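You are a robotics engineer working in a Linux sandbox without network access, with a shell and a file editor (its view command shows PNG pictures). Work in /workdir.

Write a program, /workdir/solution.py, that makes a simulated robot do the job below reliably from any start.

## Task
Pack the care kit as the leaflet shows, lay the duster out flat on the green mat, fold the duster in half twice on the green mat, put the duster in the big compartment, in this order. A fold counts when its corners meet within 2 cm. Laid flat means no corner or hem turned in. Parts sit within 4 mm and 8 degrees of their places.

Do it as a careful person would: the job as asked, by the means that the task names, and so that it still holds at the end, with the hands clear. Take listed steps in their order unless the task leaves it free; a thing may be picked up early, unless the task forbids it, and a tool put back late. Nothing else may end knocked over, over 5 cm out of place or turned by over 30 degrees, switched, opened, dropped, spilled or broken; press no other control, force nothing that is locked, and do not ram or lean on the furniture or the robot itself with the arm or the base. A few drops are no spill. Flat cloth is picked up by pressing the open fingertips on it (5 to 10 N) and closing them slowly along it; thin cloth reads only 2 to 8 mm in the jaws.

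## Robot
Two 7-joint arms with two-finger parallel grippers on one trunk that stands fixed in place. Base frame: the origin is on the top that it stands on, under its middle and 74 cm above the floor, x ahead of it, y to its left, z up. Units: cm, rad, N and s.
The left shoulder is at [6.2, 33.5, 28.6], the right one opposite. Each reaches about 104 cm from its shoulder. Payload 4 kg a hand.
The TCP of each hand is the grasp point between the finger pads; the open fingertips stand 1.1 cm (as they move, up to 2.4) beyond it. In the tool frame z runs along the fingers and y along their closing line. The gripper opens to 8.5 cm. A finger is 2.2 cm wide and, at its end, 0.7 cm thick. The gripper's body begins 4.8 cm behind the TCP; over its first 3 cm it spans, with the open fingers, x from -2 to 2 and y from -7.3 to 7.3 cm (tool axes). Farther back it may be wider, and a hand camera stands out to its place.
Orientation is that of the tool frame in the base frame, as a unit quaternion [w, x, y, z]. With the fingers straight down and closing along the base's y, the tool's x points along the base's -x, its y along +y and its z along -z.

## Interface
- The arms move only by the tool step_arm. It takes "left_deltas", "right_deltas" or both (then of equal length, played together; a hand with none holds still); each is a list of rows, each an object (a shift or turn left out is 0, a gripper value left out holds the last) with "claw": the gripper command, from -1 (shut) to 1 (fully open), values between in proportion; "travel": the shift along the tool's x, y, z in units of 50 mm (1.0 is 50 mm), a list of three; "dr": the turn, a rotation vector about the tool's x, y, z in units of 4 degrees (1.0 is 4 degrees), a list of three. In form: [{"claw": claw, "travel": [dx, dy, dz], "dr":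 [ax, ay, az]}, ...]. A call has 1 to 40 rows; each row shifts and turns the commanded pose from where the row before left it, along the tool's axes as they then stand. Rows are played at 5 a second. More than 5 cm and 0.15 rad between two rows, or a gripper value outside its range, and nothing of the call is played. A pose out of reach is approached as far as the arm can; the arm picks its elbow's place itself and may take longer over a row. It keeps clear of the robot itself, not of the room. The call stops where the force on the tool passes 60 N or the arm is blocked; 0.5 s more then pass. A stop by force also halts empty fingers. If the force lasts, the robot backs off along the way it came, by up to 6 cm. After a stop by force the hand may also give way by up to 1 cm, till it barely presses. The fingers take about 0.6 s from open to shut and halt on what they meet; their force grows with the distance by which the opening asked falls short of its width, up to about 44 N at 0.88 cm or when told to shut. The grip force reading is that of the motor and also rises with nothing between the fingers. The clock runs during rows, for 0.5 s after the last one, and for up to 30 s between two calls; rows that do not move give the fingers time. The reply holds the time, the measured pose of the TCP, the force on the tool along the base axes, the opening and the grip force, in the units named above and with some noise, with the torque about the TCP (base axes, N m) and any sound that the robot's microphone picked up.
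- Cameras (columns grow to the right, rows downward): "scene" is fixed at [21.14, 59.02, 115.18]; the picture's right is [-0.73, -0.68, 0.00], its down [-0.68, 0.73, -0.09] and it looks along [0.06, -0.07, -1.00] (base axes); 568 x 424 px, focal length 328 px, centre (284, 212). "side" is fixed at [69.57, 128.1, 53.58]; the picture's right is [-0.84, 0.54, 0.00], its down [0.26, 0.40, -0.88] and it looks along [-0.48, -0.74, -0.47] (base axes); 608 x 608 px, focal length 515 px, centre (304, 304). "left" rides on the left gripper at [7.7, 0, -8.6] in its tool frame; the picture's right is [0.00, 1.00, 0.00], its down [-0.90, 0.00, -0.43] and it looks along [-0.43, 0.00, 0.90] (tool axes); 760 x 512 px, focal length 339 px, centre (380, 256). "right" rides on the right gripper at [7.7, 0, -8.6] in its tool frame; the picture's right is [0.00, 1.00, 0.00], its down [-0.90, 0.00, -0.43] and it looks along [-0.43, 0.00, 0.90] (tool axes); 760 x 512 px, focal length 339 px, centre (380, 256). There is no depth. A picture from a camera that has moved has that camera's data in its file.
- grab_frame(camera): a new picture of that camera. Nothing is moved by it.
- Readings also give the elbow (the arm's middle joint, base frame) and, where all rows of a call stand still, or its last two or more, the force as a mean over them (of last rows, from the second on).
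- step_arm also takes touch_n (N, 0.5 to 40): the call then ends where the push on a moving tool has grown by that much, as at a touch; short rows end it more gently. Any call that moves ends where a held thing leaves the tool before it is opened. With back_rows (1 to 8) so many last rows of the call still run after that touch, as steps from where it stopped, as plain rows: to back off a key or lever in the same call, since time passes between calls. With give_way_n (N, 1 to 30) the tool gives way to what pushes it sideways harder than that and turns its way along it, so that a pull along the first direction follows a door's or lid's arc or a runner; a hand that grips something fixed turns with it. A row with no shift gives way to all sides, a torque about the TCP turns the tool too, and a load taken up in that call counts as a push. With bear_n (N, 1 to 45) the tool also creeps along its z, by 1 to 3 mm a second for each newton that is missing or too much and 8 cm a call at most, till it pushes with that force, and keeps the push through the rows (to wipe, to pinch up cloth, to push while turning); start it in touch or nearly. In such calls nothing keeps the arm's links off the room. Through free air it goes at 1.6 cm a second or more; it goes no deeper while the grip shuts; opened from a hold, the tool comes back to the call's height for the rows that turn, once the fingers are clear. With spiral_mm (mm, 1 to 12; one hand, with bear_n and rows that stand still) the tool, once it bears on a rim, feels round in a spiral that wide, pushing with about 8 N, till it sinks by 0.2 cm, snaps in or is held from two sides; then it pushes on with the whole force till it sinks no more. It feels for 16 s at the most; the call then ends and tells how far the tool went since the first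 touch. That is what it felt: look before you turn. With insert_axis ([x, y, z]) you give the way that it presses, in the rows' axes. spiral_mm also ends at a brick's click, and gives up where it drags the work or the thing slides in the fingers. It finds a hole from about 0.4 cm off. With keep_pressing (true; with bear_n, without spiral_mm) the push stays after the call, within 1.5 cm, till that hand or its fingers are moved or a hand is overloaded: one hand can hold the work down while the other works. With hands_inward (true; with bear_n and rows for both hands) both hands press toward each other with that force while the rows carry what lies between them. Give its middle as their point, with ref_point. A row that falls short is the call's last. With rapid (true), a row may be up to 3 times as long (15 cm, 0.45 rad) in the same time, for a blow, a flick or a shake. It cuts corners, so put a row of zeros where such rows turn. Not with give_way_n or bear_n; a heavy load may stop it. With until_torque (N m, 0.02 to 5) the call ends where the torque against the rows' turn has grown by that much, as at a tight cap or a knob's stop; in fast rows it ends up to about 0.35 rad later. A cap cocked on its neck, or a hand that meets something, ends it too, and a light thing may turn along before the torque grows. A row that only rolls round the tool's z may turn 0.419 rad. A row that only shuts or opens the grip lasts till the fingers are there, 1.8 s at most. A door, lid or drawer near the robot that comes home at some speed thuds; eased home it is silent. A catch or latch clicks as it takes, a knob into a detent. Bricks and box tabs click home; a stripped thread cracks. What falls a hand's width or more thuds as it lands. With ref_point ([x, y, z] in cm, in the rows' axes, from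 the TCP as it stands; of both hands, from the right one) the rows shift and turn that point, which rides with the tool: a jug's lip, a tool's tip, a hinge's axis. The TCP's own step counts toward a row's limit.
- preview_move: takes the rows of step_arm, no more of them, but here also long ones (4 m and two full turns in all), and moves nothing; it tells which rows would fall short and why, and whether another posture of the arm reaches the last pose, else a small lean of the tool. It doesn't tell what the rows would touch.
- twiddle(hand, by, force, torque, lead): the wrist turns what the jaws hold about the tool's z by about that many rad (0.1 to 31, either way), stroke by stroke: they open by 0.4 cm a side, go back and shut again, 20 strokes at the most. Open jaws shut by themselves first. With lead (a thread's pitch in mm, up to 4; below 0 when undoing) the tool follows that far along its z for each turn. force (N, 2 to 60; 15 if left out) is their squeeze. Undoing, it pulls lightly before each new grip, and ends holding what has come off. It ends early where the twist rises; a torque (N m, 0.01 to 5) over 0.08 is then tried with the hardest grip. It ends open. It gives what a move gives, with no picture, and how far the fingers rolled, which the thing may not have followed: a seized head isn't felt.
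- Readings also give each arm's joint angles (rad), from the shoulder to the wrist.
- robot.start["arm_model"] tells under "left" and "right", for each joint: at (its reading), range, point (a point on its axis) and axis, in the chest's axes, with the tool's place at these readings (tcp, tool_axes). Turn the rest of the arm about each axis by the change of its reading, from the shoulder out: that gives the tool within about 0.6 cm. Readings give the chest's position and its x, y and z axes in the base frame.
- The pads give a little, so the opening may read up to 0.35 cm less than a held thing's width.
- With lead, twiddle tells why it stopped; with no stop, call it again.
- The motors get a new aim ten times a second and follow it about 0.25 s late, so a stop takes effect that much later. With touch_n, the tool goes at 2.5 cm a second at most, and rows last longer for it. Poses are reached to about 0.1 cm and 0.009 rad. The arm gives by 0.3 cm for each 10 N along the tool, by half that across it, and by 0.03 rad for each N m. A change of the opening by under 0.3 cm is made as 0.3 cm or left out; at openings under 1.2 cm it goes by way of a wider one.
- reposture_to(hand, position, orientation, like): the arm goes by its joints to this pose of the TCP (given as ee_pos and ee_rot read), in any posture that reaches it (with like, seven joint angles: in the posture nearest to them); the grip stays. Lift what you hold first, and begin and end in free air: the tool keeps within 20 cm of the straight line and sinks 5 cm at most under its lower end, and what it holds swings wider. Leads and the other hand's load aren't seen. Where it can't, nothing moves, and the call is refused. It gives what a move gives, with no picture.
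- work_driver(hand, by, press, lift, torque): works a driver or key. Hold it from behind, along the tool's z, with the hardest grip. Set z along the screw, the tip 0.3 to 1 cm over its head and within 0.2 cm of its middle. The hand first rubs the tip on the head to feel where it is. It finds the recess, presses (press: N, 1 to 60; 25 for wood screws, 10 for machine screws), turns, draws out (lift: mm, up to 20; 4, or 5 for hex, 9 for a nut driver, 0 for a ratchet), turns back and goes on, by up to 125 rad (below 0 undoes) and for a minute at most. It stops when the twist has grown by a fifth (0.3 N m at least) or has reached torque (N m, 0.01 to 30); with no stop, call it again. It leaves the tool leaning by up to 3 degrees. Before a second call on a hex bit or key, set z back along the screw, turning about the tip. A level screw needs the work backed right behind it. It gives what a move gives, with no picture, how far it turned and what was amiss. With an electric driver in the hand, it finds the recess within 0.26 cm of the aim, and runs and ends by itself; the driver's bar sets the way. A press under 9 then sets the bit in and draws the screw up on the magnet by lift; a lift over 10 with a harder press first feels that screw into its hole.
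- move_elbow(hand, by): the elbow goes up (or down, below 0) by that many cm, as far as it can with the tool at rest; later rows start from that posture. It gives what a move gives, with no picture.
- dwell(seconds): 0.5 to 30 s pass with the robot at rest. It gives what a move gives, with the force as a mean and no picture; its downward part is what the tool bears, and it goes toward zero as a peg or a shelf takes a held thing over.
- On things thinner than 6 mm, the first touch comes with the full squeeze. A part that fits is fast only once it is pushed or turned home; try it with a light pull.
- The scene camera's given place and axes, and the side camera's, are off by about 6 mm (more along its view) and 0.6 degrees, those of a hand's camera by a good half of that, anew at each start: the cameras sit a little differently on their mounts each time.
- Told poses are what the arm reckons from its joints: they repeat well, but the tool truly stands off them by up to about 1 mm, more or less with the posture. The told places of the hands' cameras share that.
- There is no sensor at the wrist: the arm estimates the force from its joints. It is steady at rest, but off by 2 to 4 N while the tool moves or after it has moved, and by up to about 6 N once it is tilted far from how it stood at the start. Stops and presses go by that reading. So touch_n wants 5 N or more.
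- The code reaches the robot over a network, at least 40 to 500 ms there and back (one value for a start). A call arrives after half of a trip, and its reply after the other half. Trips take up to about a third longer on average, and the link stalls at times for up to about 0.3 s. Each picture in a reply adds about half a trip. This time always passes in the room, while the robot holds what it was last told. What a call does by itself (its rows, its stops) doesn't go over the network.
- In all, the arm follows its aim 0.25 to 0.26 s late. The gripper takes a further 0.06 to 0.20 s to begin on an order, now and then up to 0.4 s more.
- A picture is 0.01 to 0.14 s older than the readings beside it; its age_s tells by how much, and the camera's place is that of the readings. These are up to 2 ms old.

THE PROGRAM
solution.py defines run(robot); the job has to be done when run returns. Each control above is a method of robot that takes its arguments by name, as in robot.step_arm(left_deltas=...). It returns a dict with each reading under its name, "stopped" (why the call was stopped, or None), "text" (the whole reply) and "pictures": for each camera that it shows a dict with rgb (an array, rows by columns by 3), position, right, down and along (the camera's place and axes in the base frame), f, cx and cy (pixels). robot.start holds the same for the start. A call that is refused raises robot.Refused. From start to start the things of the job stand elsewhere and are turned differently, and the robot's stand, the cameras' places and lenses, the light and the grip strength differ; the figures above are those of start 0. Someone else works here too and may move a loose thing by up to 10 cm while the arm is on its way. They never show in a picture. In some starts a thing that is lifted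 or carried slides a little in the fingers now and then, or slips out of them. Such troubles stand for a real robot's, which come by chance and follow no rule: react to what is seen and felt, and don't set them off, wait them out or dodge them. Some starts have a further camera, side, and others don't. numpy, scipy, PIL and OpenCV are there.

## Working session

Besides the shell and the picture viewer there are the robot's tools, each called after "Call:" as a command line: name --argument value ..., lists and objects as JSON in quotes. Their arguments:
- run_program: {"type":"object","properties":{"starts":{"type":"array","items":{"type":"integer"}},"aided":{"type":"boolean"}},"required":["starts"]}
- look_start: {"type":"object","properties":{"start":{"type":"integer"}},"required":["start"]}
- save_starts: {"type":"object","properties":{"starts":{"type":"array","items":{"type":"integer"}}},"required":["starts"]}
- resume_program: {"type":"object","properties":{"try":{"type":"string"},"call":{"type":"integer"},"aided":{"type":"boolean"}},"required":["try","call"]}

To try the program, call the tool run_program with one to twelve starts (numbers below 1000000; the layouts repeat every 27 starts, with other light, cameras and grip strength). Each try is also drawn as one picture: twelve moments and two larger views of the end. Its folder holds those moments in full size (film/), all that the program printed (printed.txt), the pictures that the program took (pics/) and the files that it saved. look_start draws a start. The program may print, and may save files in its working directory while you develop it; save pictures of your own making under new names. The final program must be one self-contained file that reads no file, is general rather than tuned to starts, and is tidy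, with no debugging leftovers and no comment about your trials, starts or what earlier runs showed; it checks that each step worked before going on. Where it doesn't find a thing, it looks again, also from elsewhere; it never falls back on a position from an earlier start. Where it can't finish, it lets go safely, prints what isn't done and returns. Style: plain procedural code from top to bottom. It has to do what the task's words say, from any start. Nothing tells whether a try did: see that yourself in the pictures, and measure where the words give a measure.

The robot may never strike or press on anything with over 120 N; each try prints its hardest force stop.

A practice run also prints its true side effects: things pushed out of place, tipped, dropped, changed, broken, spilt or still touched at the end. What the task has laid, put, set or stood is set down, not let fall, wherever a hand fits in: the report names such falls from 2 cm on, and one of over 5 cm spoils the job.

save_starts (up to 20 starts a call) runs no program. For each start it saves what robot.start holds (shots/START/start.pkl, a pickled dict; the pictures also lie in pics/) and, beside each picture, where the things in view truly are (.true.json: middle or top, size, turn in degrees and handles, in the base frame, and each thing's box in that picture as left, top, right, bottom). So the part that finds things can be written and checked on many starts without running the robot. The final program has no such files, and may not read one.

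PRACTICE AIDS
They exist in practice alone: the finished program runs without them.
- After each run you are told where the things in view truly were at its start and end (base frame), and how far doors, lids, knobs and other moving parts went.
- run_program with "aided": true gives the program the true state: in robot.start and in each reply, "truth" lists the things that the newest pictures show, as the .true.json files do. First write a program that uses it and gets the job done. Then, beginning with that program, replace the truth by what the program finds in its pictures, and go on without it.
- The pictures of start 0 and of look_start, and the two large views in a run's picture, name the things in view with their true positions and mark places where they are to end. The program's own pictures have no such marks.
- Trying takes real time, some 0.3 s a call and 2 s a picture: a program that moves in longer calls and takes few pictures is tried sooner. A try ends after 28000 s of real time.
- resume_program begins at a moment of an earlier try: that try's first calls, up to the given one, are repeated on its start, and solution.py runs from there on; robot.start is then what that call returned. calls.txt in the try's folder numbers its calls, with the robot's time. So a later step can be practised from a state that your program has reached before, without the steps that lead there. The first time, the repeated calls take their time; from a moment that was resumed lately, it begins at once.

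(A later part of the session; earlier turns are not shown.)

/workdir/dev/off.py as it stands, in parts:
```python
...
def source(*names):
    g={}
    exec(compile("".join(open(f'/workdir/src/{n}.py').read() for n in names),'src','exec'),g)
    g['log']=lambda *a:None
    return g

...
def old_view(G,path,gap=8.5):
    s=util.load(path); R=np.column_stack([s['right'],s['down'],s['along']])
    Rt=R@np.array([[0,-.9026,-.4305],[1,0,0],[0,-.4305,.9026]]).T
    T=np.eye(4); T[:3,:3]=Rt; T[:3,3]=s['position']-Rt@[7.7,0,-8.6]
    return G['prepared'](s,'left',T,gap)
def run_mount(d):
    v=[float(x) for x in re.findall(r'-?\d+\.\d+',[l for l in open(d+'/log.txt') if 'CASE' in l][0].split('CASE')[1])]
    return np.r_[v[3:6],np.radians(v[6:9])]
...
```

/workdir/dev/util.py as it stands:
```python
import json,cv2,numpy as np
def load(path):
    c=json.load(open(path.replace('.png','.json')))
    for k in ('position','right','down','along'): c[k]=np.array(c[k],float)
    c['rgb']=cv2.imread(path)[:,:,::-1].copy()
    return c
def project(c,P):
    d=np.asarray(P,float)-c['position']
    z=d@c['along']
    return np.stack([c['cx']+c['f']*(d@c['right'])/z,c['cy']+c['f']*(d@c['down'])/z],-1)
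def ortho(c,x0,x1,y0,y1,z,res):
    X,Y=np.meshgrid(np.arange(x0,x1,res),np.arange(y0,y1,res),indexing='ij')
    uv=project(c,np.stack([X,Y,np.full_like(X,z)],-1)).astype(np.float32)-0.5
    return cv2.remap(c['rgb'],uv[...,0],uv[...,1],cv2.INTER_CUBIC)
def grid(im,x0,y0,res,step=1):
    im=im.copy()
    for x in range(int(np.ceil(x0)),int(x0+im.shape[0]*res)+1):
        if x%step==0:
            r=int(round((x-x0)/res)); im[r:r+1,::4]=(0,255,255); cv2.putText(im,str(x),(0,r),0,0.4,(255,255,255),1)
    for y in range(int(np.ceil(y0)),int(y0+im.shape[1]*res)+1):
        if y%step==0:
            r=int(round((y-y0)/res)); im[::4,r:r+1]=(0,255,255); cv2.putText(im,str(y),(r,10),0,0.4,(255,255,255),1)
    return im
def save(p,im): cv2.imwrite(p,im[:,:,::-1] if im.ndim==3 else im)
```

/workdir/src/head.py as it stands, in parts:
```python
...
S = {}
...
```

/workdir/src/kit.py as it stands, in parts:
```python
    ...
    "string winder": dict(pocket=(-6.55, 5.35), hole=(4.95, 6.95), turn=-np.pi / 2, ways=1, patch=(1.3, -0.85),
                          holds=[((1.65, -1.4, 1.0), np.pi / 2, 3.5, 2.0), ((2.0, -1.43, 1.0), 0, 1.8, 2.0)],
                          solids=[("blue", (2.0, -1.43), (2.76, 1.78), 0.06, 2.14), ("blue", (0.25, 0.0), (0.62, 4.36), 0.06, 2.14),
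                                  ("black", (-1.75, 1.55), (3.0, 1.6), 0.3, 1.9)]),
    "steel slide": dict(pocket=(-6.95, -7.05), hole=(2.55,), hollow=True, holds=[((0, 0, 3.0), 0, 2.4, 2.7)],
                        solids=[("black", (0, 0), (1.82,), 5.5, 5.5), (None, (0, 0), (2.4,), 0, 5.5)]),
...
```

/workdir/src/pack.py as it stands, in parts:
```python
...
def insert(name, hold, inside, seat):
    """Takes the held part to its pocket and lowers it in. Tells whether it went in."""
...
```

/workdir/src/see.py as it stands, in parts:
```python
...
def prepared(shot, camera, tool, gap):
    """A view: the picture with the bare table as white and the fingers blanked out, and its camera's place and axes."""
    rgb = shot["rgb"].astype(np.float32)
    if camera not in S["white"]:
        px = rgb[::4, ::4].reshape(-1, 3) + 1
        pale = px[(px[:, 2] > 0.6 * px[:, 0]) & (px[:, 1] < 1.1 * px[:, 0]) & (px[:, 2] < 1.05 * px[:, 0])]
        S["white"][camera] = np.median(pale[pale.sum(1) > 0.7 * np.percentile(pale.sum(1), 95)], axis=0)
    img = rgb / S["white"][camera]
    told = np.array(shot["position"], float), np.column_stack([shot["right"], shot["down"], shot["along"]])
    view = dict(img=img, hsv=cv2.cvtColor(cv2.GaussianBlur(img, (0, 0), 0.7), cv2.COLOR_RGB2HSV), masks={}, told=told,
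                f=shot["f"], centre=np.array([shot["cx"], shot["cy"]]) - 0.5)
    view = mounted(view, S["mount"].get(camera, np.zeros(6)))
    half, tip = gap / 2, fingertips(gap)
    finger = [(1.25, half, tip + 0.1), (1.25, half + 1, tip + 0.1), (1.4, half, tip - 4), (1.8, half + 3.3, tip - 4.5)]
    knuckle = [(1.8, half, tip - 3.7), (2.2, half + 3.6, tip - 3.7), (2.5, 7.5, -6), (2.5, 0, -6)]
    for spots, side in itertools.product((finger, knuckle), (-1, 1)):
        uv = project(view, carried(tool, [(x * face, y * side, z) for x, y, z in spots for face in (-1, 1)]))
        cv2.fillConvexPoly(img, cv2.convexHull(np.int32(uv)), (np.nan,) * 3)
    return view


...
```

```bash
cd /workdir; cat src/pack.py; cat dev/common.py dev/e7.py dev/build.sh dev/off.py dev/last.sh
```

```text
# ---------------------------------------------------------------- packing
CLEAR_Z = 10.5


def view_from(xy, z, yaw):
    """Takes the open left hand there, over everything on the table, and looks."""
    now = S["aim"]["left"]
    glide({"left": [pose(now[:2], max(now[2], CLEAR_Z + 3), now[3], now[4:]), pose(xy, z, yaw)]}, step=4.9, gap=8.5)
    return picture()


def find_case():
    """Finds the case and, from its pockets seen from three sides, the error of the left camera's mount."""
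    for shift, yaw in (((10, 31), 0), ((28, 38), -np.pi / 2), ((5, 52), -np.pi / 2), ((30, 15), -np.pi)):
        views = [view_from(S["shoulder"]["left"][:2] + shift, 28, yaw)]
        case = search_case(views[0])
        if case is not None:
            middle = case[:2, 3]
            views += [view_from(middle + (-8, 15), 25, -np.pi / 2), view_from(middle + (6, 10), 21, -np.pi)]
            case, error, share = fit_case(views, case, calibrate=True)
            log("CASE", case[:2, 3], bearing(case[:, 0]) * 57.3, error[:3], error[3:] * 57.3, share, S["match"])  # DEV
            if share > 0.5:
                S["mount"]["left"], S["case"] = error, case
                return [mounted(view, error) for view in views]
    raise Unfinished("the case was not found")


def note_parts(views, names):
    for name in names:
        place = search_part(name, views)
        if place is not None:
            S["parts"][name] = place
        log("found", name, S["share"], off_truth(name, place))  # DEV


def look_for(name):
    """Looks around the case until the part is seen."""
    S["parts"].pop(name, None)
    for shift, yaw in (((-8, 15), -np.pi / 2), ((10, 10), -np.pi), ((-24, 14), -np.pi / 2), ((0, -5), -np.pi / 2), ((-8, 20), 0)):
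        note_parts([view_from(S["case"][:2, 3] + shift, 25, yaw)], [n for n in PARTS if n not in S["packed"]])
        if name in S["parts"]:
            return
    raise Unfinished(f"the {name} was not found")


def pocket_place(name, case=None):
    return (S["case"] if case is None else case) @ flat_place(PARTS[name]["pocket"], FLOOR_Z, PARTS[name].get("turn", 0))


def obstacles(but):
    """Points on the case's rim and on the other parts."""
    points = [carried(S["case"], border((0, 0), CASE_SIZE, RIM_Z, 160))]
    for name, place in S["parts"].items():
        if name != but:
            points += [carried(place, border(middle, size, z)) for _, middle, size, *heights in PARTS[name]["solids"] for z in heights]
    return np.vstack(points)


def room_for(p, gap, points):
    """The least distance between the points and the gripper that comes down to this pose."""
    x, y, z = np.abs(carried(np.linalg.inv(tool_place(p)), points) - [0, 0, 50]).T
    height = z - 50 + fingertips(gap)
    across = x - np.interp(height, [3, 4, 9, 10], [1.1, 2, 2, 4.3])
    along = y - np.interp(height, [0, 3, 5.5, 8], [gap / 2 + 0.8, gap / 2 + 1.5, gap / 2 + 3.6, gap / 8 + 6.2])
    return np.max([across, along, -height], axis=0).min()


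def plan_grasp(name, place):
    """The best hold on the part, the pose for taking it and the pose in which the hand then has it in its pocket."""
    part, pocket, points = PARTS[name], pocket_place(name), obstacles(name)
    own, best = bearing(place[:, 0]), (np.inf,)
    for rank, hold in enumerate(part["holds"]):
        point, angle, width, _ = hold
        yaws = own + angle + np.arange(-3, 2) * np.pi if "turn" in part else np.arange(-5.5, 1.2, 0.1)
        for lean, yaw in itertools.product((0, 0.08, -0.08, 0.16, -0.16, 0.3, -0.3), yaws):
            if 8 * abs(lean) > best[0]:
                break
            turns = bearing(pocket[:, 0]) + (np.arange(-4, 5) * 2 * np.pi / part["ways"] - own if "turn" in part else np.array([-np.pi / 2 - yaw]))
            ends = [tips_at(carried(at, point), yaw + turn, lean, width) for at, turn in [(place, 0)] + [(pocket, t) for t in turns]]
            hard = strain("left", np.array(ends + [raised(ends[0], 9)]), S["aim"]["right"])
            k = np.argmin(hard[1:-1] + 0.1 * np.abs(turns))
            toward_leaflet = max(0, pocket[0, 3] - place[0, 3] - 3) / 10 * (1 + np.cos(yaw - 0.6))
            cost = (hard[0] + hard[k + 1] + 0.3 * hard[-1] + 8 * abs(lean) + 0.1 * abs(turns[k]) + toward_leaflet + 0.5 * rank
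                    + 5 * max(0, 1.0 - room_for(ends[0], width + 1.2, points)))
            if cost < best[0]:
                best = cost, hold, ends[0], ends[k + 1]
    log("grasp", name, best, room_for(best[2], best[1][2] + 1.2, points))  # DEV
    return best[1:]


def tips_at(point, yaw, lean, gap):
    """The pose with the middle of the fingertips at the point, leaned so that both tips are equally high."""
    p = pose(point, point[2], yaw, lean * heading(yaw))
    p[:3] -= fingertips(gap) * axes(p)[:, 2]
    return p


def take(name):
    """Grips the part. Returns the hold, the part's place in the tool's frame and the hand's pose for the pocket, or None."""
    hold, grasp, _ = plan_grasp(name, S["parts"][name])
    now = S["aim"]["left"]
    glide({"left": [pose(now[:2], max(now[2], CLEAR_Z + 2.5), now[3], now[4:]), raised(grasp, CLEAR_Z - hold[0][2])]}, step=4.9, gap=8.5)
    place, share = fit_part(name, S["parts"][name], [picture()], [0.5, 0.5, 0, 0, 0, 0.1 * ("turn" in PARTS[name])])
    log("close look", name, share, off_truth(name, place))  # DEV
    if share < 0.4:
        return None
    S["parts"][name] = place
    hold, grasp, seat = plan_grasp(name, place)
    point, _, width, _ = hold
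    if not (move({"left": [raised(grasp, CLEAR_Z - point[2])]}, gap=width + 1.2) and move({"left": [grasp]}, touch_n=9)):
        return None
    grip(["left"], width - 0.8)
    log("gripped", name, opening("left"), S["reply"]["left_gripper_force"], force("left"))  # DEV
    if abs(opening("left") - width + 0.1) > 0.4:
        return None
    inside = np.linalg.inv(tool_place(measured("left"))) @ place
    inside[1, 3] -= carried(inside, point)[1]
    return hold, inside, seat


def carry_height(name, start, end):
    """How high the part's foot has to travel between the two spots."""
    points = obstacles(name)
    way = np.linspace(start[:2], end[:2], 30)
    near = distance.cdist(points[:, :2], way).min(1)
    return max(RIM_Z, np.max(points[:, 2] - np.interp(near, [5, 9, 10, 11], [0, 4, 4, 10]))) + 1.0


def insert(name, hold, inside, seat):
    """Takes the held part to its pocket and lowers it in. Tells whether it went in."""
    part, now = PARTS[name], S["aim"]["left"]
    height = carry_height(name, now, seat)
    hover = raised(seat, TRAY_Z + 1.0 - FLOOR_Z)
    if not glide({"left": [raised(now, height - S["parts"][name][2, 3]), raised(seat, height - FLOOR_Z)]}, step=3):
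        return False
    move({"left": [hover]}, touch_n=9)
    view, tool = picture(), tool_place(measured("left"))
    case, _, share = fit_case([view], S["case"])
    held, match = fit_part(name, tool @ inside, [view], [0.1, 0.1, 0.1, 0.02, 0.02, 0.02 * ("turn" in part)])
    log("hover", name, share, match, "case", (case - S["case"])[:2, 3], "held", (held - tool @ inside)[:3, 3], rotvec(held[:3, :3] @ (tool @ inside)[:3, :3].T) * 57.3, off_truth(name, held))  # DEV
    seat = S["aim"]["left"].copy()
    seat[:3] += pocket_place(name, case)[:3, 3] - (tool @ inside)[:3, 3]
    move({"left": [raised(seat, TRAY_Z + 0.5 - FLOOR_Z)]})
    seat = raised(seat, max(0, hold[3] - hold[0][2] - FLOOR_Z))
    move({"left": [raised(seat, -0.05)]}, step=0.3, touch_n=6)
    log("down", name, measured("left")[:3] - seat[:3], force("left"), remarks())  # DEV
    if measured("left")[2] > seat[2] + 0.35:
        S["reply"] = S["robot"].step_arm(left_deltas=[{}] * 3, bear_n=8, spiral_mm=4, insert_axis=(-axes(seat)[2]).tolist())
        S["aim"]["left"] = measured("left")
        log("spiral", name, measured("left")[:3] - seat[:3], force("left"), remarks())  # DEV
    return measured("left")[2] < seat[2] + 0.35


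def release():
    grip(["left"], opening("left") + 0.9)
    now = S["aim"]["left"]
    move({"left": [raised(now, CLEAR_Z + 2.5 - now[2])]})
    grip(["left"], 8.5)


def sits(name):
    view = picture()
    case, _, share = fit_case([view], S["case"])
    pocket = pocket_place(name, case)
    place, match = fit_part(name, pocket, [view], [0.1, 0.1, 0.3, 0.02, 0.02, 0.03 * ("turn" in PARTS[name])])
    log("sits", name, share, match, (place - pocket)[:3, 3], off_truth(name, pocket))  # DEV
    S["parts"][name] = place
    return match > 0.35 and np.linalg.norm((place - pocket)[:3, 3]) < 0.35


def pack_kit():
    S.update(parts={}, packed=[])
    note_parts(find_case(), PARTS)
    for name in PARTS:
        for attempt in range(3):
            if attempt or name not in S["parts"]:
                look_for(name)
            raise_elbows()
            hold = take(name)
            if hold:
                insert(name, *hold)
            release()
            if hold and sits(name):
                S["packed"].append(name)
                break
        else:
            raise Unfinished(f"the {name} is not in its pocket")



import time
T0=time.time(); TR={}
def fmt(a):
    if isinstance(a,dict): return "{"+", ".join(f"{k}: {fmt(v)}" for k,v in a.items())+"}"
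    if isinstance(a,(list,tuple,np.ndarray)): return "["+" ".join(fmt(v) for v in a)+"]"
    if isinstance(a,(float,np.floating)): return f"{a:.2f}"
    return str(a)
def log(*a):
    with open("log.txt","a") as f: f.write(f"[{S.get('calls',0)} t{S['reply'].get('clock',0):.0f} r{time.time()-T0:.0f}] "+" ".join(fmt(x) for x in a)+"\n")
def truth(name):
    return TR.get(name)
def dus(tag=""):
    d=truth("duster")
    if d: log("DUSTER",tag, d["own_corners"], d["lies_open"], "top", d["top_z"])
    return d
class Counted:
    def __init__(s,r): s.r=r; s.start=r.start; s.Refused=r.Refused; TR.update({t['name']:t for t in r.start.get('truth',[])})
    def __getattr__(s,n):
        f=getattr(s.r,n)
        def g(*a,**k):
            S["calls"]=S.get("calls",0)+1
            r=f(*a,**k)
            for t in r.get("truth",[]): TR[t["name"]]=t
            return r
        return g
def snap(cam):
    return S["robot"].grab_frame(camera=cam)["pictures"][cam]
def show(name,pts=()):
    if "dbg" not in S: return
    img,corner,ring=S["dbg"]
    im=np.clip(img*190,0,255).astype(np.uint8)[:,:,::-1].copy()
    d=truth("duster")
    f=lambda p:tuple(int(round(v)) for v in ((np.array(p[:2])-corner)/CELL)[::-1])
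    cv2.polylines(im,[ring],True,(255,255,255),1)
    if d:
        for i,c in enumerate(d["own_corners"]): cv2.circle(im,f(c),3,(255,0,0),-1)
    for p in pts: cv2.drawMarker(im,f(p),(0,255,255),cv2.MARKER_CROSS,9,1)
    S["nshow"]=S.get("nshow",0)+1
    cv2.imwrite(f"v{S['nshow']:02d}_{name}.png",im[:,40:500])
def layout(robot):
    xs=[(1.6,77.1),(-5.5,83.9),(-3.2,95.6),(2.7,84.4),(12.6,87.4),(5.5,88.9),(30.4,88.5),(3.8,83.5),(13.5,88.6),(-13.5,83.5),(39.5,96.8),(9.3,88.3),(-8.9,90.9),(27.9,90.8),(12.9,91.8),(14.9,93.3),(21.3,96.2),(-9.0,88.7),(22.6,87.5),(16.6,86.4),(26.5,93.3),(6.6,95.7),(2.7,75.5),(14.5,95.4),(10.0,87.7),(40.3,96.0),(21.8,96.0)]
    return int(np.argmin(np.linalg.norm(np.array(xs)-truth("cleaner bottle")["centre"][:2],axis=1)))
def remarks():
    return " | ".join(t for t in S["reply"]["text"].split("\n") if t.split(":")[0] not in S["robot"].start and "joints allow" not in t)[:400]
def off_truth(name,place):
    t=truth(name)
    if t is None or place is None: return None
    top=max(s[4] for s in PARTS[name]["solids"])
    return carried(place,[0,0,top/2])-t["centre"], wrap(np.degrees(bearing(place[:,0]))-t["yaw"],90) if "turn" in PARTS[name] else "", t.get("tilt")
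def keep(shot,hand):
    import pickle,inspect
    S["nkeep"]=S.get("nkeep",0)+1
    d={k:v for k,v in shot.items() if k!="rgb"}
    d.update(png=cv2.imencode(".png",shot["rgb"])[1],hand=hand,tool=tool_place(measured(hand)),gap=opening(hand),truth=dict(TR),mount=dict(S["mount"]),white=dict(S["white"]),case=S.get("case"),parts=dict(S.get("parts",{})),by=[f.function for f in inspect.stack()[2:5]],mat=S.get("mat"),edge=S.get("edge"))
    pickle.dump(d,open(f"k{S['nkeep']:03d}.pkl","wb"))
def run(robot):
    begin(Counted(robot))
    raise_elbows()
    try:
        pack_kit()
    except Unfinished as e:
        print("Not done:", e)
    log("END")
#!/bin/bash
# usage: build.sh experiment.py
cd /workdir; cat src/head.py src/motion.py src/see.py src/kit.py src/pack.py src/cloth.py dev/common.py "$@" > solution.py; python3 -c "import solution"
"""offline helpers: exec the src files into one namespace"""
import sys,glob,json,pickle
sys.path.insert(0,'/workdir/dev')
import util
def source(*names):
    g={}
    exec(compile("".join(open(f'/workdir/src/{n}.py').read() for n in names),'src','exec'),g)
    g['log']=lambda *a:None
    return g

import re,numpy as np,cv2
def old_view(G,path,gap=8.5):
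    s=util.load(path); R=np.column_stack([s['right'],s['down'],s['along']])
    Rt=R@np.array([[0,-.9026,-.4305],[1,0,0],[0,-.4305,.9026]]).T
    T=np.eye(4); T[:3,:3]=Rt; T[:3,3]=s['position']-Rt@[7.7,0,-8.6]
    return G['prepared'](s,'left',T,gap)
def run_mount(d):
    v=[float(x) for x in re.findall(r'-?\d+\.\d+',[l for l in open(d+'/log.txt') if 'CASE' in l][0].split('CASE')[1])]
    return np.r_[v[3:6],np.radians(v[6:9])]
def kept(G,path):
    d=pickle.load(open(path,'rb')); d['rgb']=cv2.imdecode(d['png'],1)
    G['S'].update(mount=d['mount'],white=d['white'],case=d['case'],parts=d['parts'],mat=d['mat'],edge=d['edge'])
    return G['prepared'](d,d['hand'],d['tool'],d['gap']),d
def rgb8(v,scale=1):
    im=np.clip(np.nan_to_num(v['img'],nan=.6)*190,0,255).astype(np.uint8)
    return cv2.resize(im,None,fx=scale,fy=scale,interpolation=cv2.INTER_CUBIC)
#!/bin/bash
cd /workdir; n=$(ls runs | tail -1 | cut -d_ -f1); ls -d runs/${1:-$n}_* | sort -t t -k3 -n
```

```bash
cd /workdir; cat src/cloth.py dev/e6.py; cat layouts.txt | head -40
```

```text
# ---------------------------------------------------------------- the duster
SIDE = 30.0
CELL = 0.15
TIP = 2.35


def duster_outline(view, z=0.4):
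    """The duster's outline on the table as a ring of points, or None."""
    mat = S["mat"]
    corner = mat + [-24, -46]
    img, x, y = from_above(view, corner, (52, 88), z, CELL)
    img = cv2.GaussianBlur(np.nan_to_num(img), (0, 0), 0.8)
    r, g, b = np.moveaxis(img, -1, 0)
    bare = (x < mat[0] + 21.5) & (y < mat[1] + 18.7)
    mask = (r > 0.12) & np.where(bare, (g < 0.82 * r) & (b < 0.7 * r), (g < 0.66 * r) & (b < 0.33 * r))
    mask = cv2.morphologyEx(mask.astype(np.uint8), cv2.MORPH_OPEN, np.ones((3, 3), np.uint8))
    rings = cv2.findContours(mask, cv2.RETR_EXTERNAL, cv2.CHAIN_APPROX_NONE)[0]
    ring = max(rings, key=cv2.contourArea, default=None)
    if ring is None or cv2.contourArea(ring) * CELL ** 2 < 40:
        return None
    S["dbg"] = (img.copy(), corner, ring)  # DEV
    return corner + CELL * ring[:, 0, ::-1].astype(float)


def area(ring):
    return cv2.contourArea(ring.astype(np.float32))


def inward(ring, point, reach=4.0):
    """The way from a point of the outline into the cloth around it."""
    grid = np.mgrid[-reach:reach:0.4, -reach:reach:0.4].reshape(2, -1).T
    grid = grid[np.linalg.norm(grid, axis=1) < reach]
    shape = ring.astype(np.float32)
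    return unit(np.mean([g for g in grid if cv2.pointPolygonTest(shape, tuple(point + g), False) >= 0], axis=0))


def pinch_pose(hand, point, closing, slack=0.3, z=0.2, yaw_near=None):
    """The pose with both fingertips on the table at the point, closing about along the given way."""
    swing, half, lean = [a.ravel() for a in np.meshgrid(np.linspace(-1.2, 1.2, 25), np.arange(-3, 2), np.linspace(-0.7, 0.7, 29))]
    yaw = wrap(bearing(closing) - np.pi / 2, np.pi) + swing + half * np.pi
    way = heading(yaw).T
    back = TIP * np.sin(lean) - np.clip(lean * 5, -0.7, 0.7)
    poses = np.column_stack([point - way * back[:, None], z + TIP * np.cos(lean) + 1.1 * np.abs(np.sin(lean)), yaw, way * lean[:, None]])
    cost = (3 * strain(hand, poses) + 5 * np.abs(lean) + 0.3 * np.abs(swing) + 4 * np.maximum(0, np.abs(swing) - slack)
            + 0.2 * np.abs(yaw - (S["aim"][hand][3] if yaw_near is None else yaw_near)))
    return poses[np.argmin(cost)]


def pinch(targets, gap):
    """Sets the open fingertips on the cloth, closes them and tells which hands hold some."""
    glide({h: [raised(p, 12)] for h, p in targets.items()}, gap=gap)
    move({h: [raised(p, 3), raised(p, 1.5), raised(p, 0.5), raised(p, -0.1)] for h, p in targets.items()})
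    log("set", {h: force(h) for h in targets})  # DEV
    grip(targets, 0)
    log("pinched", {h: opening(h) for h in targets})  # DEV
    move({h: [raised(p, 2)] for h, p in targets.items()}, step=1.0)
    return [h for h in targets if opening(h) > 0.11]


def let_go(hands, back=(0, 0)):
    grip(hands, 3.0)
    glide({h: [raised(S["aim"][h], 7)] for h in hands}, step=2.5)


def look_at_duster():
    now = S["aim"]["left"]
    glide({"left": [pose(now[:2], max(18, now[2]), now[3]), pose((S["mat"][0] + 9, S["mat"][1] - 4), 37, -np.pi)]}, gap=8.5)
    return duster_outline(picture("left"))


def park(hand):
    now = S["aim"][hand]
    spot = pose((30, 66), 30, -2.2) if hand == "left" else pose((32, -8), 22, -1.57)
    glide({hand: [pose((max(now[0], 22), now[1]), max(now[2], 16), now[3]), spot]})


def trail(hand):
    """Lets the duster hang from one hand and draws it down along the table, so that it lies stretched out."""
    lane, y = S["mat"][0] + 8, S["mat"][1]
    far, near = (y + 6, y - 29) if hand == "right" else (y - 30, y + 8)
    now = S["aim"][hand]
    yaw = now[3]
    way = np.sign(near - far)
    glide({hand: [pose(now[:2], 25, yaw), pose((lane, now[1]), 44, yaw), pose((lane, far), 44, yaw)]})
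    glide({hand: [pose((lane, far + way * a), z, yaw) for a, z in ((3, 34), (14, 19), (abs(near - far) - 5, 4), (abs(near - far), 3.2))]}, step=3)
    return opening(hand) > 0.11


def spread(ends, yaws=None):
    """Lets the duster hang between both hands and draws it down over the mat, toward the robot."""
    mat = S["mat"]
    yaws = yaws or {h: S["aim"][h][3] for h in HANDS}
    back = np.mean([ends[h][0] for h in HANDS])
    glide({h: [pose(S["aim"][h][:2], 12, S["aim"][h][3]), pose((mat[0] + 14, ends[h][1]), 34, yaws[h]),
               pose((mat[0] + 23, ends[h][1]), 34, yaws[h])] for h in HANDS}, step=3)
    dus("hanging")  # DEV
    glide({h: [pose((ends[h][0] - back + x, ends[h][1]), z, yaws[h]) for x, z in
               ((mat[0] + 22, 27), (mat[0] + 12, 15), (back + 6, 5), (back, 3.0))] for h in HANDS}, step=2.5)
    return all(opening(h) > 0.11 for h in HANDS)


def arch(ends, yaws, height=11, last=3.0):
    """Carries the pinched edge over in a low arch."""
    paths = {}
    for h, end in ends.items():
        start = S["aim"][h]
        paths[h] = [pose(start[:2] + (end - start[:2]) * (1 - np.cos(a)) / 2, last + height * np.sin(a), start[3] + (yaws[h] - start[3]) * a / np.pi,
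                         start[4:] * (1 - a / np.pi)) for a in np.linspace(0, np.pi, 9)[1:]]
    return glide(paths, step=2.5)

def unfold():
    park("right")
    ring=look_at_duster()
    mid=ring.mean(0)
    tip=ring[np.argmax(np.linalg.norm(ring-mid,axis=1)+0.4*(ring-mid)@unit([1,1]))]
    u=inward(ring,tip)
    if not pinch({"left":pinch_pose("left",tip+2.5*u,[-u[1],u[0]],z=0)},6): return
    trail("left"); held=S["aim"]["left"][:2]; dus("trail1")
    let_go(["left"])
    ring=look_at_duster()
    tip=ring[np.argmax(np.linalg.norm(ring-held,axis=1))]
    u=inward(ring,tip)
    park("left")
    if not pinch({"right":pinch_pose("right",tip+2.2*u,[-u[1],u[0]],z=0)},6): return
    trail("right"); held=S["aim"]["right"][:2]; dus("trail2")
    ring=look_at_duster()
    d=np.linalg.norm(ring-held,axis=1)
    far=ring[np.argmax(d)]
    way=unit(far-held)
    side=np.abs((ring-held)@[-way[1],way[0]])
    tip=ring[np.argmax(side*(d>23))]
    u=inward(ring,tip); show("kite",[tip,far,held])
    span=np.linalg.norm(tip+2*u-held)
    if not pinch({"left":pinch_pose("left",tip+2.0*u,[-u[1],u[0]],slack=0.8)},5): return
    y=S["mat"][1]-3
    spread({"right":(15.5,y-span/2),"left":(15.5,y+span/2)}); dus("spread")
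    let_go(HANDS); park("right")
    look_at_duster(); show("spread")
    return True
def far_corners():
    c=np.array(dus()["own_corners"])[:,:2]
    i=max(range(4),key=lambda i:c[i,0]+c[(i+1)%4,0])
    a,b=(i,(i+1)%4) if c[i,1]<c[(i+1)%4,1] else ((i+1)%4,i)
    return c,{"right":a,"left":b},{"right":(2*a-b)%4,"left":(2*b-a)%4}
def take_far(variant):
    c,far,near=far_corners()
    e=unit(c[far["left"]]-c[far["right"]]); n=np.array([-e[1],e[0]])
    T={};ins={}
    for h,s in (("right",1),("left",-1)):
        a,b,cl,gap={0:(1.3,1.3,e*s-n,5),1:(1.0,1.6,n,3.5),2:(1.3,1.1,e,4),3:(1.1,1.1,e*s+n,4)}[variant]
        ins[h]=(a,b)
        T[h]=pinch_pose(h,c[far[h]]+a*n+b*s*e,cl,slack=0.1,yaw_near=-1.2 if h=="right" else -3.2)
    held=pinch(T,gap)
    c2=np.array(dus()["own_corners"])
    log("HELD",variant,held,{h:c2[far[h]]-measured(h)[:3] for h in HANDS},T)
    return held,c,far,near,np.linalg.norm(T["left"][:2]-T["right"][:2])
def run(robot):
    begin(Counted(robot))
    S["mat"]=np.array(truth("green mat")["top"][:2])
    variant=layout(robot)%4
    if not unfold(): return
    for k in range(2):
        held,c,far,near,span=take_far(variant)
        if len(held)==2:
            y=S["mat"][1]-16.3
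            spread({"right":(14,y),"left":(13,y+span)}); dus("turned"); snap("side")
        let_go(HANDS); park("right")
        look_at_duster(); show("flat"); 
        if dus("FLAT")["lies_open"]>0.93: break
    else: return
    held,c,far,near,span=take_far(variant)
    if len(held)==2:
        e=unit(c[near["left"]]-c[near["right"]]); n=np.array([e[1],-e[0]]); m=(c[near["left"]]+c[near["right"]])/2+n*1.3
        arch({"right":m-e*span/2,"left":m+e*span/2},{h:S["aim"][h][3] for h in HANDS}); dus("folded"); snap("side")
    let_go(HANDS); park("right")
    look_at_duster(); show("fold"); c=np.array(dus()["own_corners"])
    log("FOLD",variant,{h:c[far[h]]-c[near[h]] for h in HANDS})
--- 0 ['scene', 'right', 'left', 'side'] [43.45, 45.25, 24.48] [37.51, 2.92, 28.01] [0.01, -0.01, 28.58] [6.0, 33.0, -12.83] [6.0, -33.0, -12.83]
  scene [ 21.14  59.02 115.18] [ 0.0618 -0.0668 -0.9959] 328.0 (424, 568, 3) 338.9 (512, 760, 3)
    big compartment [30.2, 72.5, 0.6] [19.0, 19.0] 90.0 
    care case [23.7, 72.5, 1.3] [20.0, 33.0, 2.6] 90.0 
    cleaner bottle [1.6, 77.1, 4.3] [3.2, 3.2, 8.5] 76.0 
    duster [21.5, 14.2, 2.2] None None 0.19
    folded teal t-shirt [24.7, -12.9, 1.0] [18.9, 22.9, 2.1] 89.0 
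    fret eraser [22.0, 91.4, 1.4] [2.4, 4.4, 2.8] -10.0 
    green mat [22.7, 43.0, 0.2] [35.6, 36.0] 90.0 
    lemon oil bottle [5.7, 88.6, 3.8] [2.6, 2.6, 7.5] -151.0 
    pick tin [-1.1, 87.2, 1.5] [4.7, 4.7, 3.0] -167.0 
    steel slide [13.3, 87.4, 2.8] [2.4, 2.3, 5.5] 107.0 
    string wax stick [28.0, 85.3, 3.2] [2.0, 2.0, 6.4] -8.0 
    string winder [34.8, 89.4, 1.1] [6.8, 4.8, 2.2] -178.0 
--- 1 ['scene', 'right', 'left', 'side'] [40.17, 49.68, 30.35] [37.6, 0.92, 26.65] [0.0, -0.0, 28.56] [6.0, 33.0, -12.83] [6.0, -33.0, -12.83]
  scene [ 42.7   48.58 112.94] [-0.1509  0.0542 -0.9871] 441.6 (424, 568, 3) 338.9 (512, 760, 3)
    big compartment [25.2, 72.5, 0.6] [19.0, 19.0] 90.0 
    care case [18.7, 72.5, 1.3] [20.0, 33.0, 2.6] 90.0 
    cleaner bottle [-5.5, 83.9, 4.3] [3.2, 3.2, 8.5] -74.0 
    duster [20.9, 14.8, 2.3] None None 0.21
    folded teal t-shirt [19.7, -12.9, 1.0] [18.9, 22.9, 2.1] 89.0 
    fret eraser [20.6, 97.4, 1.4] [2.4, 4.4, 2.8] 137.0 
    green mat [17.7, 43.0, 0.2] [35.6, 36.0] 90.0 
    lemon oil bottle [32.3, 96.5, 3.8] [2.6, 2.6, 7.5] -24.0 
    pick tin [5.5, 87.5, 1.5] [4.7, 4.7, 3.0] -25.0 
    steel slide [12.1, 92.8, 2.8] [2.4, 2.3, 5.5] -87.0 
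    string wax stick [11.3, 97.1, 3.2] [2.0, 2.0, 6.4] -39.0 
    string winder [20.3, 88.8, 1.1] [6.8, 4.8, 2.2] -173.0 
--- 2 ['scene', 'right', 'left', 'side'] [6.47, 80.12, 26.22] [37.46, 3.4, 29.44] [-0.0, 0.0, 28.58] [6.0, 33.0, -12.83] [6.0, -33.0, -12.83]
  scene [ 46.09  88.44 111.8 ] [-0.1874 -0.256  -0.9483] 360.7 (424, 568, 3) 338.9 (512, 760, 3)
    big compartment [25.2, 77.5, 0.6] [19.0, 19.0] 90.0 
    care case [18.7, 77.5, 1.3] [20.0, 33.0, 2.6] 90.0 
    cleaner bottle [-3.2, 95.6, 4.3] [3.2, 3.2, 8.5] 31.0 
    duster [26.6, 16.5, 2.2] None None 0.2
    folded teal t-shirt [19.7, -7.9, 1.0] [18.9, 22.9, 2.1] 89.0 
    fret eraser [8.5, 99.2, 1.4] [2.4, 4.4, 2.8] -104.0 
    green mat [17.7, 48.0, 0.2] [35.6, 36.0] 90.0 
    leaflet [-13.9, 59.7, 13.3] [42.0, 19.3, 26.5] 85.0 
    lemon oil bottle [18.8, 93.0, 3.8] [2.6, 2.6, 7.5] 83.0 
    pick tin [12.0, 92.4, 1.5] [4.7, 4.7, 3.0] 27.0 
```

View /workdir/start0/pics/000_scene.png

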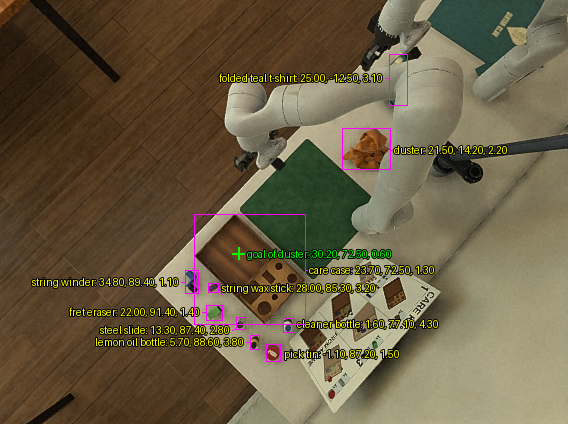

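View /workdir/start0/pics/000_side.png

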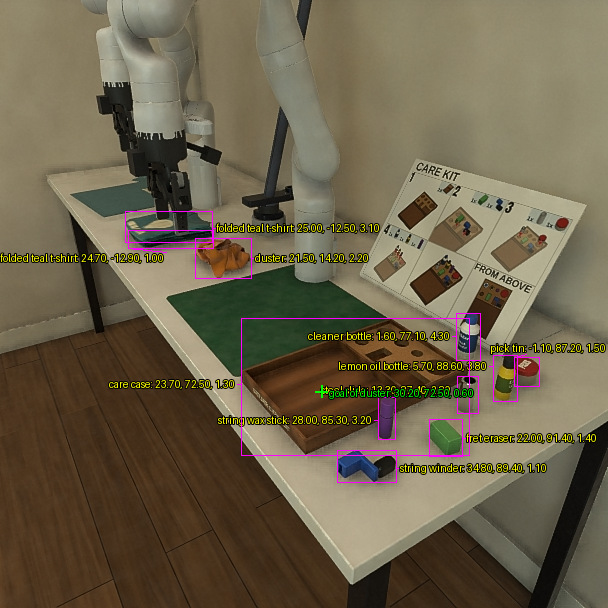

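```bash
cd /workdir; cat dev/t4.py; ls runs/010_start0 runs/010_start0/pics | head -40; cat runs/010_start0/log.txt | grep -v "^\[[0-9]* t[0-9]* r[0-9]*\] move" | cut -c1-260 | head -40
```

```text
import sys,time; sys.path.insert(0,'dev')
from off import *
G=source('head','motion','see','kit'); globals().update(G)
np.set_printoptions(precision=2,suppress=True)
D={}
for k in (0,2,7,10,11,18,19,22):
    d=f'runs/010_start{k}'; S.update(white={},mount={'left':run_mount(d)})
    fs=sorted(glob.glob(d+'/pics/*_left.png'))[1:]
    views=[old_view(G,f) for f in fs[:3]]
    T={}
    for f in glob.glob(f'shots/{k}/pics/*.true.json'):
        for t in json.load(open(f))['things']: T[t['name']]=t
    line=f'{k:2d}'; t=time.time()
    for n in PARTS:
        p=search_part(n,views); sh=S['share']
        line+=f" | {'--' if p is None else np.hypot(*(p[:2,3]-T[n]['centre'][:2])).round(1)} {sh[0]:.2f}/{max([x for x in sh if x<sh[0]-.05],default=0):.2f}"
        if n=='string winder' and p is not None: D[k]=(views+([old_view(G,fs[6])] if k in (10,11,22) else []),p,T[n])
    print(line,round(time.time()-t,1))
n='string winder'
base=PARTS[n]['solids']; K=list(D)
def setd(q): return [(s[0],np.array(s[1])+q[6*i:2+6*i],np.array(s[2])+q[2+6*i:4+6*i],s[3]+q[4+6*i],s[4]+q[5+6*i]) for i,s in enumerate(base)]
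def pl(q,j): return flat_place(np.array(D[K[j]][2]['centre'][:2])+q[18+3*j:20+3*j],0,np.radians(D[K[j]][2]['yaw']+180)+q[20+3*j])
q=np.zeros(18+3*len(K))
for j,k in enumerate(K): q[18+3*j:20+3*j]=D[k][1][:2,3]-D[k][2]['centre'][:2]
for it in range(4):
    so=setd(q); so[1]=so[1][:4]+(so[0][4],); so[2]=so[2][:4]+(min(so[2][4],so[0][4]-.01),); PARTS[n]['solids']=so; E=[]
    for j,k in enumerate(K):
        for v in D[k][0]:
            sil=silhouettes(n,pl(q,j),[v])
            if len(sil)==3:
              for i,(v,pts,nn,col) in enumerate(sil):
                e,g=edges_near(v,project(v,carried(pl(q,j),pts)),nn,max(2,4-it),col); E.append((j,v,i,e[g],nn[g]))
    def res(q):
        so=setd(q)
        return np.concatenate([(nn@project(v,carried(pl(q,j),corners_of(so[i]))).T).max(1)-(e*nn).sum(1) for j,v,i,e,nn in E]+[q[:18]*3,q[18:]*np.tile([7,7,200],len(K))])
    r=optimize.least_squares(res,q,loss='soft_l1',f_scale=.5,x_scale=1,max_nfev=12); q=r.x
print(np.median(np.abs(r.fun)))
for s in setd(q): print(s[0],s[1],s[2],np.array(s[3:]))
print(q[18:].reshape(-1,3).T*[[1],[1],[57.3]])
ims=[]
for j,k in enumerate(K):
    if k in (10,11,22):
        v=D[k][0][3]; im=rgb8(v,5)
        for _,pts,nn,col in silhouettes(n,pl(q,j),[v]):
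            for a in project(v,carried(pl(q,j),pts)): cv2.circle(im,tuple(np.int32((a+.5)*5)),2,(255,255,0),-1)
        c=np.int32(project(v,carried(pl(q,j),[0,0,1]))*5); ims.append(im[c[1]-300:c[1]+300,c[0]-320:c[0]+320])
util.save('/tmp/a.png',np.vstack([np.hstack(ims),cv2.resize(np.hstack([rgb8(D[11][0][3]),rgb8(old_view(G,'runs/010_start11/pics/037_left.png',3.6))]),(1920,647))]))
runs/010_start0:
calls.txt
film
film.png
log.txt
pics
printed.txt
solution.py

runs/010_start0/pics:
000_left.json
000_left.png
000_right.json
000_right.png
000_scene.json
000_scene.png
000_side.json
000_side.png
003_left.json
003_left.png
006_left.json
006_left.png
008_left.json
008_left.png
011_left.json
011_left.png
021_left.json
021_left.png
024_left.json
024_left.png
033_left.json
033_left.png
040_left.json
040_left.png
042_left.json
042_left.png
048_left.json
048_left.png
051_left.json
051_left.png
[1 t1 r1] elbow left [[0.35 0.34 0.89 1.78 -0.28 1.16 -2.51] 0.00] [0.23 0.30 0.72 1.78 -0.22 1.14 -2.58] [-2.25 5.75 0.58] left hand out of reach, approached as far as the arm can: row 1
[7 t12 r14] CASE [23.71 72.51] 0.15 [0.19 0.21 0.13] [0.01 0.11 0.02] 0.90 0.98
[7 t12 r15] found fret eraser 0.97 [[0.02 0.15 -0.03] -0.11 0]
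[7 t12 r16] found string winder 0.25 None
[7 t12 r16] found steel slide 0.49 [[0.01 0.18 -0.05]  0]
[7 t12 r16] found pick tin 0.89 [[0.04 0.09 -0.02]  0]
[7 t12 r16] found cleaner bottle 0.58 [[0.00 0.05 -0.07]  0]
[7 t12 r17] found lemon oil bottle 0.84 [[0.03 0.09 -0.07]  0]
[7 t12 r17] found string wax stick 0.79 [[0.09 0.21 -0.03]  0]
[7 t12 r17] grasp fret eraser [0.14 [[0 0 1.40] 0 2.40 2.00] [22.02 91.55 3.77 -1.75 -0.00 -0.00] [16.77 70.44 4.37 -3.14 -0.00 -0.00]] 2.01
[9 t17 r22] close look fret eraser 0.75 [[-0.01 0.17 -0.03] 0.20 0]
[9 t17 r22] grasp fret eraser [0.14 [[0 0 1.40] 0 2.40 2.00] [21.99 91.57 3.77 -1.74 -0.00 -0.00] [16.77 70.44 4.37 -3.14 -0.00 -0.00]] 2.03
[12 t24 r28] gripped fret eraser 1.56 0.00 [-0.10 0.20 -1.80]
[17 t29 r33] found fret eraser 0.78 [[-0.07 0.11 -0.03] -0.05 0]
[17 t29 r33] found string winder 0.32 [[-34.50 -15.15 -0.03] 13.35 0]
[17 t29 r33] found steel slide 0.53 [[-1.68 -14.58 -0.05]  0]
[17 t29 r33] found pick tin 1.00 [[0.05 0.10 -0.02]  0]
[17 t29 r33] found cleaner bottle 0.54 [[0.02 0.05 -0.08]  0]
[17 t29 r33] found lemon oil bottle 0.76 [[0.02 0.06 -0.08]  0]
[17 t29 r33] found string wax stick 0.91 [[0.12 0.17 -0.03]  0]
[18 t30 r35] elbow left [[-1.13 0.65 0.51 1.18 -0.30 1.39 0.04] 28.70] [-1.22 0.63 0.34 1.17 -0.20 1.37 -0.03] [-3.75 0.48 0.34] left hand out of reach, approached as far as the arm can: row 1
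[18 t30 r35] grasp fret eraser [0.14 [[0 0 1.40] 0 2.40 2.00] [15.13 96.81 3.77 -1.76 -0.00 -0.00] [16.77 70.44 4.37 -3.14 -0.00 -0.00]] 6.78
[20 t32 r37] close look fret eraser 0.72 [[-0.04 0.12 -0.03] 0.64 0]
[20 t32 r37] grasp fret eraser [0.14 [[0 0 1.40] 0 2.40 2.00] [15.16 96.82 3.77 -1.75 -0.00 -0.00] [16.77 70.44 4.37 -3.14 -0.00 -0.00]] 6.71
[23 t40 r44] gripped fret eraser 2.33 25.70 [0.50 -0.90 0.30]
[26 t46 r52] hover fret eraser 0.50 0.53 case [0.03 0.06] held [-0.05 0.15 -0.07] [-0.53 0.15 0.92] [[0.06 0.17 -0.17] 1.35 1]
[28 t48 r55] down fret eraser [0.07 -0.04 0.00] [-0.20 1.20 -1.60] 
[32 t52 r59] sits fret eraser 0.91 0.97 [-0.21 0.12 0.11] [[0.06 0.11 -0.03] 0.15 0]
[32 t52 r59] grasp string winder [15.31 [[1.65 -1.40 1.00] 1.57 3.50 2.00] [1.21 76.21 3.28 -2.87 -0.00 -0.00] [15.75 76.18 3.88 0.00 0.00 0.00]] -1.99
[34 t54 r62] close look string winder 0.04 [[-34.53 -15.15 -0.03] 15.71 0]
[39 t60 r68] found string winder 0.30 [[-34.21 -14.95 -0.03] 13.89 0]
[39 t60 r68] found steel slide 0.72 [[3.58 -18.51 -0.05]  0]
[39 t60 r68] found pick tin 1.00 [[0.04 0.10 -0.02]  0]
[39 t60 r68] found cleaner bottle 0.52 [[0.03 0.06 -0.08]  0]
[39 t60 r68] found lemon oil bottle 0.79 [[0.02 0.06 -0.08]  0]
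[39 t60 r68] found string wax stick 0.97 [[0.12 0.17 -0.03]  0]
[39 t60 r68] grasp string winder [15.17 [[1.65 -1.40 1.00] 1.57 3.50 2.00] [1.48 76.42 3.28 -2.86 -0.00 -0.00] [15.75 76.18 3.88 0.00 0.00 0.00]] -1.96
[41 t63 r72] close look string winder 0.18 [[-35.11 -13.93 -0.03] -2.87 0]
[46 t69 r78] found string winder 0.29 [[-34.24 -14.98 -0.03] 13.23 0]
[46 t69 r78] found steel slide 0.62 [[3.62 -18.50 -0.05]  0]
```

```bash
cd /workdir; python3 - <<'E'
import re
p='src/kit.py'; s=open(p).read()
old=s[s.index('                          holds=[((1.65, -1.4, 1.0)'):s.index('    "steel slide"')]
new='''                          holds=[((1.89, -1.4, 1.0), 0, 1.8, 2.0), ((1.57, -1.4, 1.0), np.pi / 2, 3.5, 2.0)],
                          solids=[("blue", (1.89, -1.4), (2.86, 1.79), 0.18, 2.1), ("blue", (0.17, 0.03), (0.72, 4.24), 0.27, 2.1),
                                  ("black", (-1.79, 1.53), (2.89, 1.44), 0.31, 1.99)]),
'''
s=s.replace(old,new); open(p,'w').write(s)
E
cat > /tmp/m.py <<'E'
import sys; sys.path.insert(0,'/workdir/dev')
from off import *
G=source('head','motion','see','kit'); globals().update(G)
ims=[]
S.update(white={},mount={'left':run_mount('runs/010_start11')})
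for f,gap in (('runs/010_start11/pics/011_left.png',8.5),('runs/010_start11/pics/037_left.png',3.6)):
    s=util.load(f); v=old_view(G,f,gap)
    im=s['rgb'].copy(); m=np.isnan(v['img'][...,0]).astype(np.uint8)
    cv2.drawContours(im,cv2.findContours(m,cv2.RETR_LIST,cv2.CHAIN_APPROX_NONE)[0],-1,(255,255,0),1); ims.append(im)
util.save('/tmp/a.png',np.hstack(ims))
E
ls runs/010_start11/pics/*_left.png | head -12; python3 /tmp/m.py
```

```text
runs/010_start11/pics/000_left.png
runs/010_start11/pics/002_left.png
runs/010_start11/pics/005_left.png
runs/010_start11/pics/007_left.png
runs/010_start11/pics/011_left.png
runs/010_start11/pics/019_left.png
runs/010_start11/pics/026_left.png
runs/010_start11/pics/029_left.png
runs/010_start11/pics/037_left.png
runs/010_start11/pics/046_left.png
runs/010_start11/pics/049_left.png
runs/010_start11/pics/051_left.png
```

View /tmp/a.png

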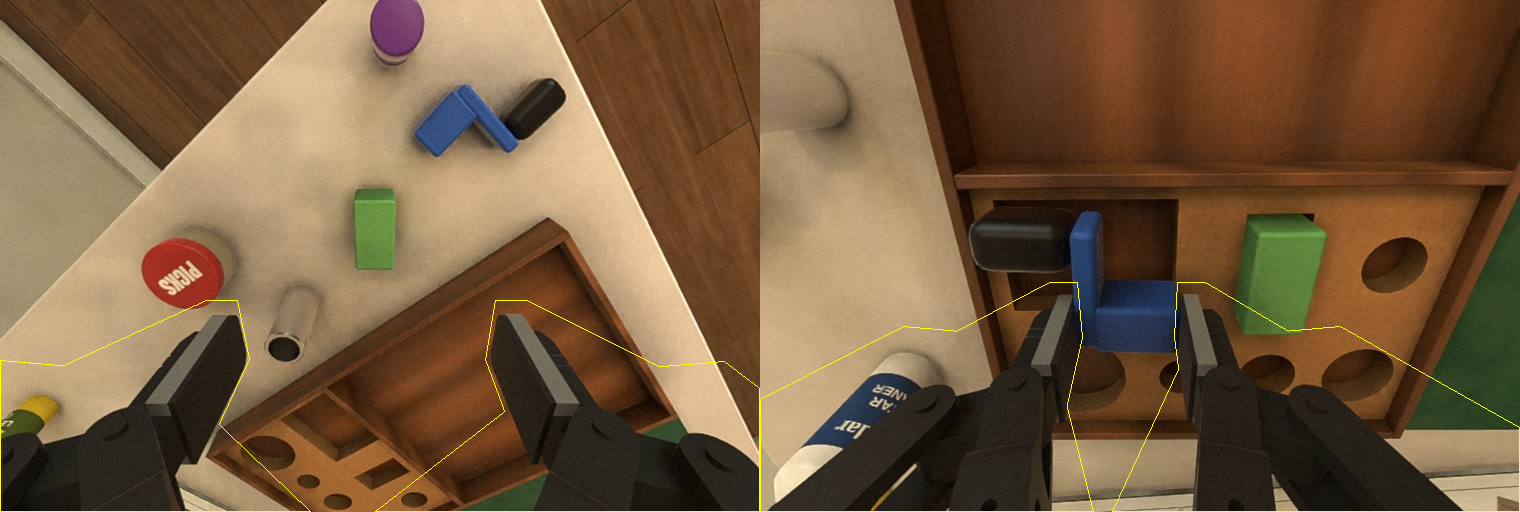

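```bash
cd /workdir; python3 - <<'E'
p='src/see.py'; s=open(p).read()
old=s[s.index('    finger = [(1.25'):s.index('    for spots, side in')]
new='''    finger = [(1.2, half, tip - 0.1), (1.2, half + 0.9, tip - 0.1), (1.2, half + 1.9, tip - 1.6), (1.2, half + 1.9, tip - 4), (1.2, half, tip - 4.3)]
    knuckle = [(1.5, half + 0.2, tip - 4.1), (1.5, half + 3.3, tip - 4.7), (1.5, half / 2 + 5.5, -5.6), (1.5, half / 2 + 0.3, -6)]
'''
s=s.replace(old,new); open(p,'w').write(s)
E
python3 /tmp/m.py
```

```text
(no output)
```

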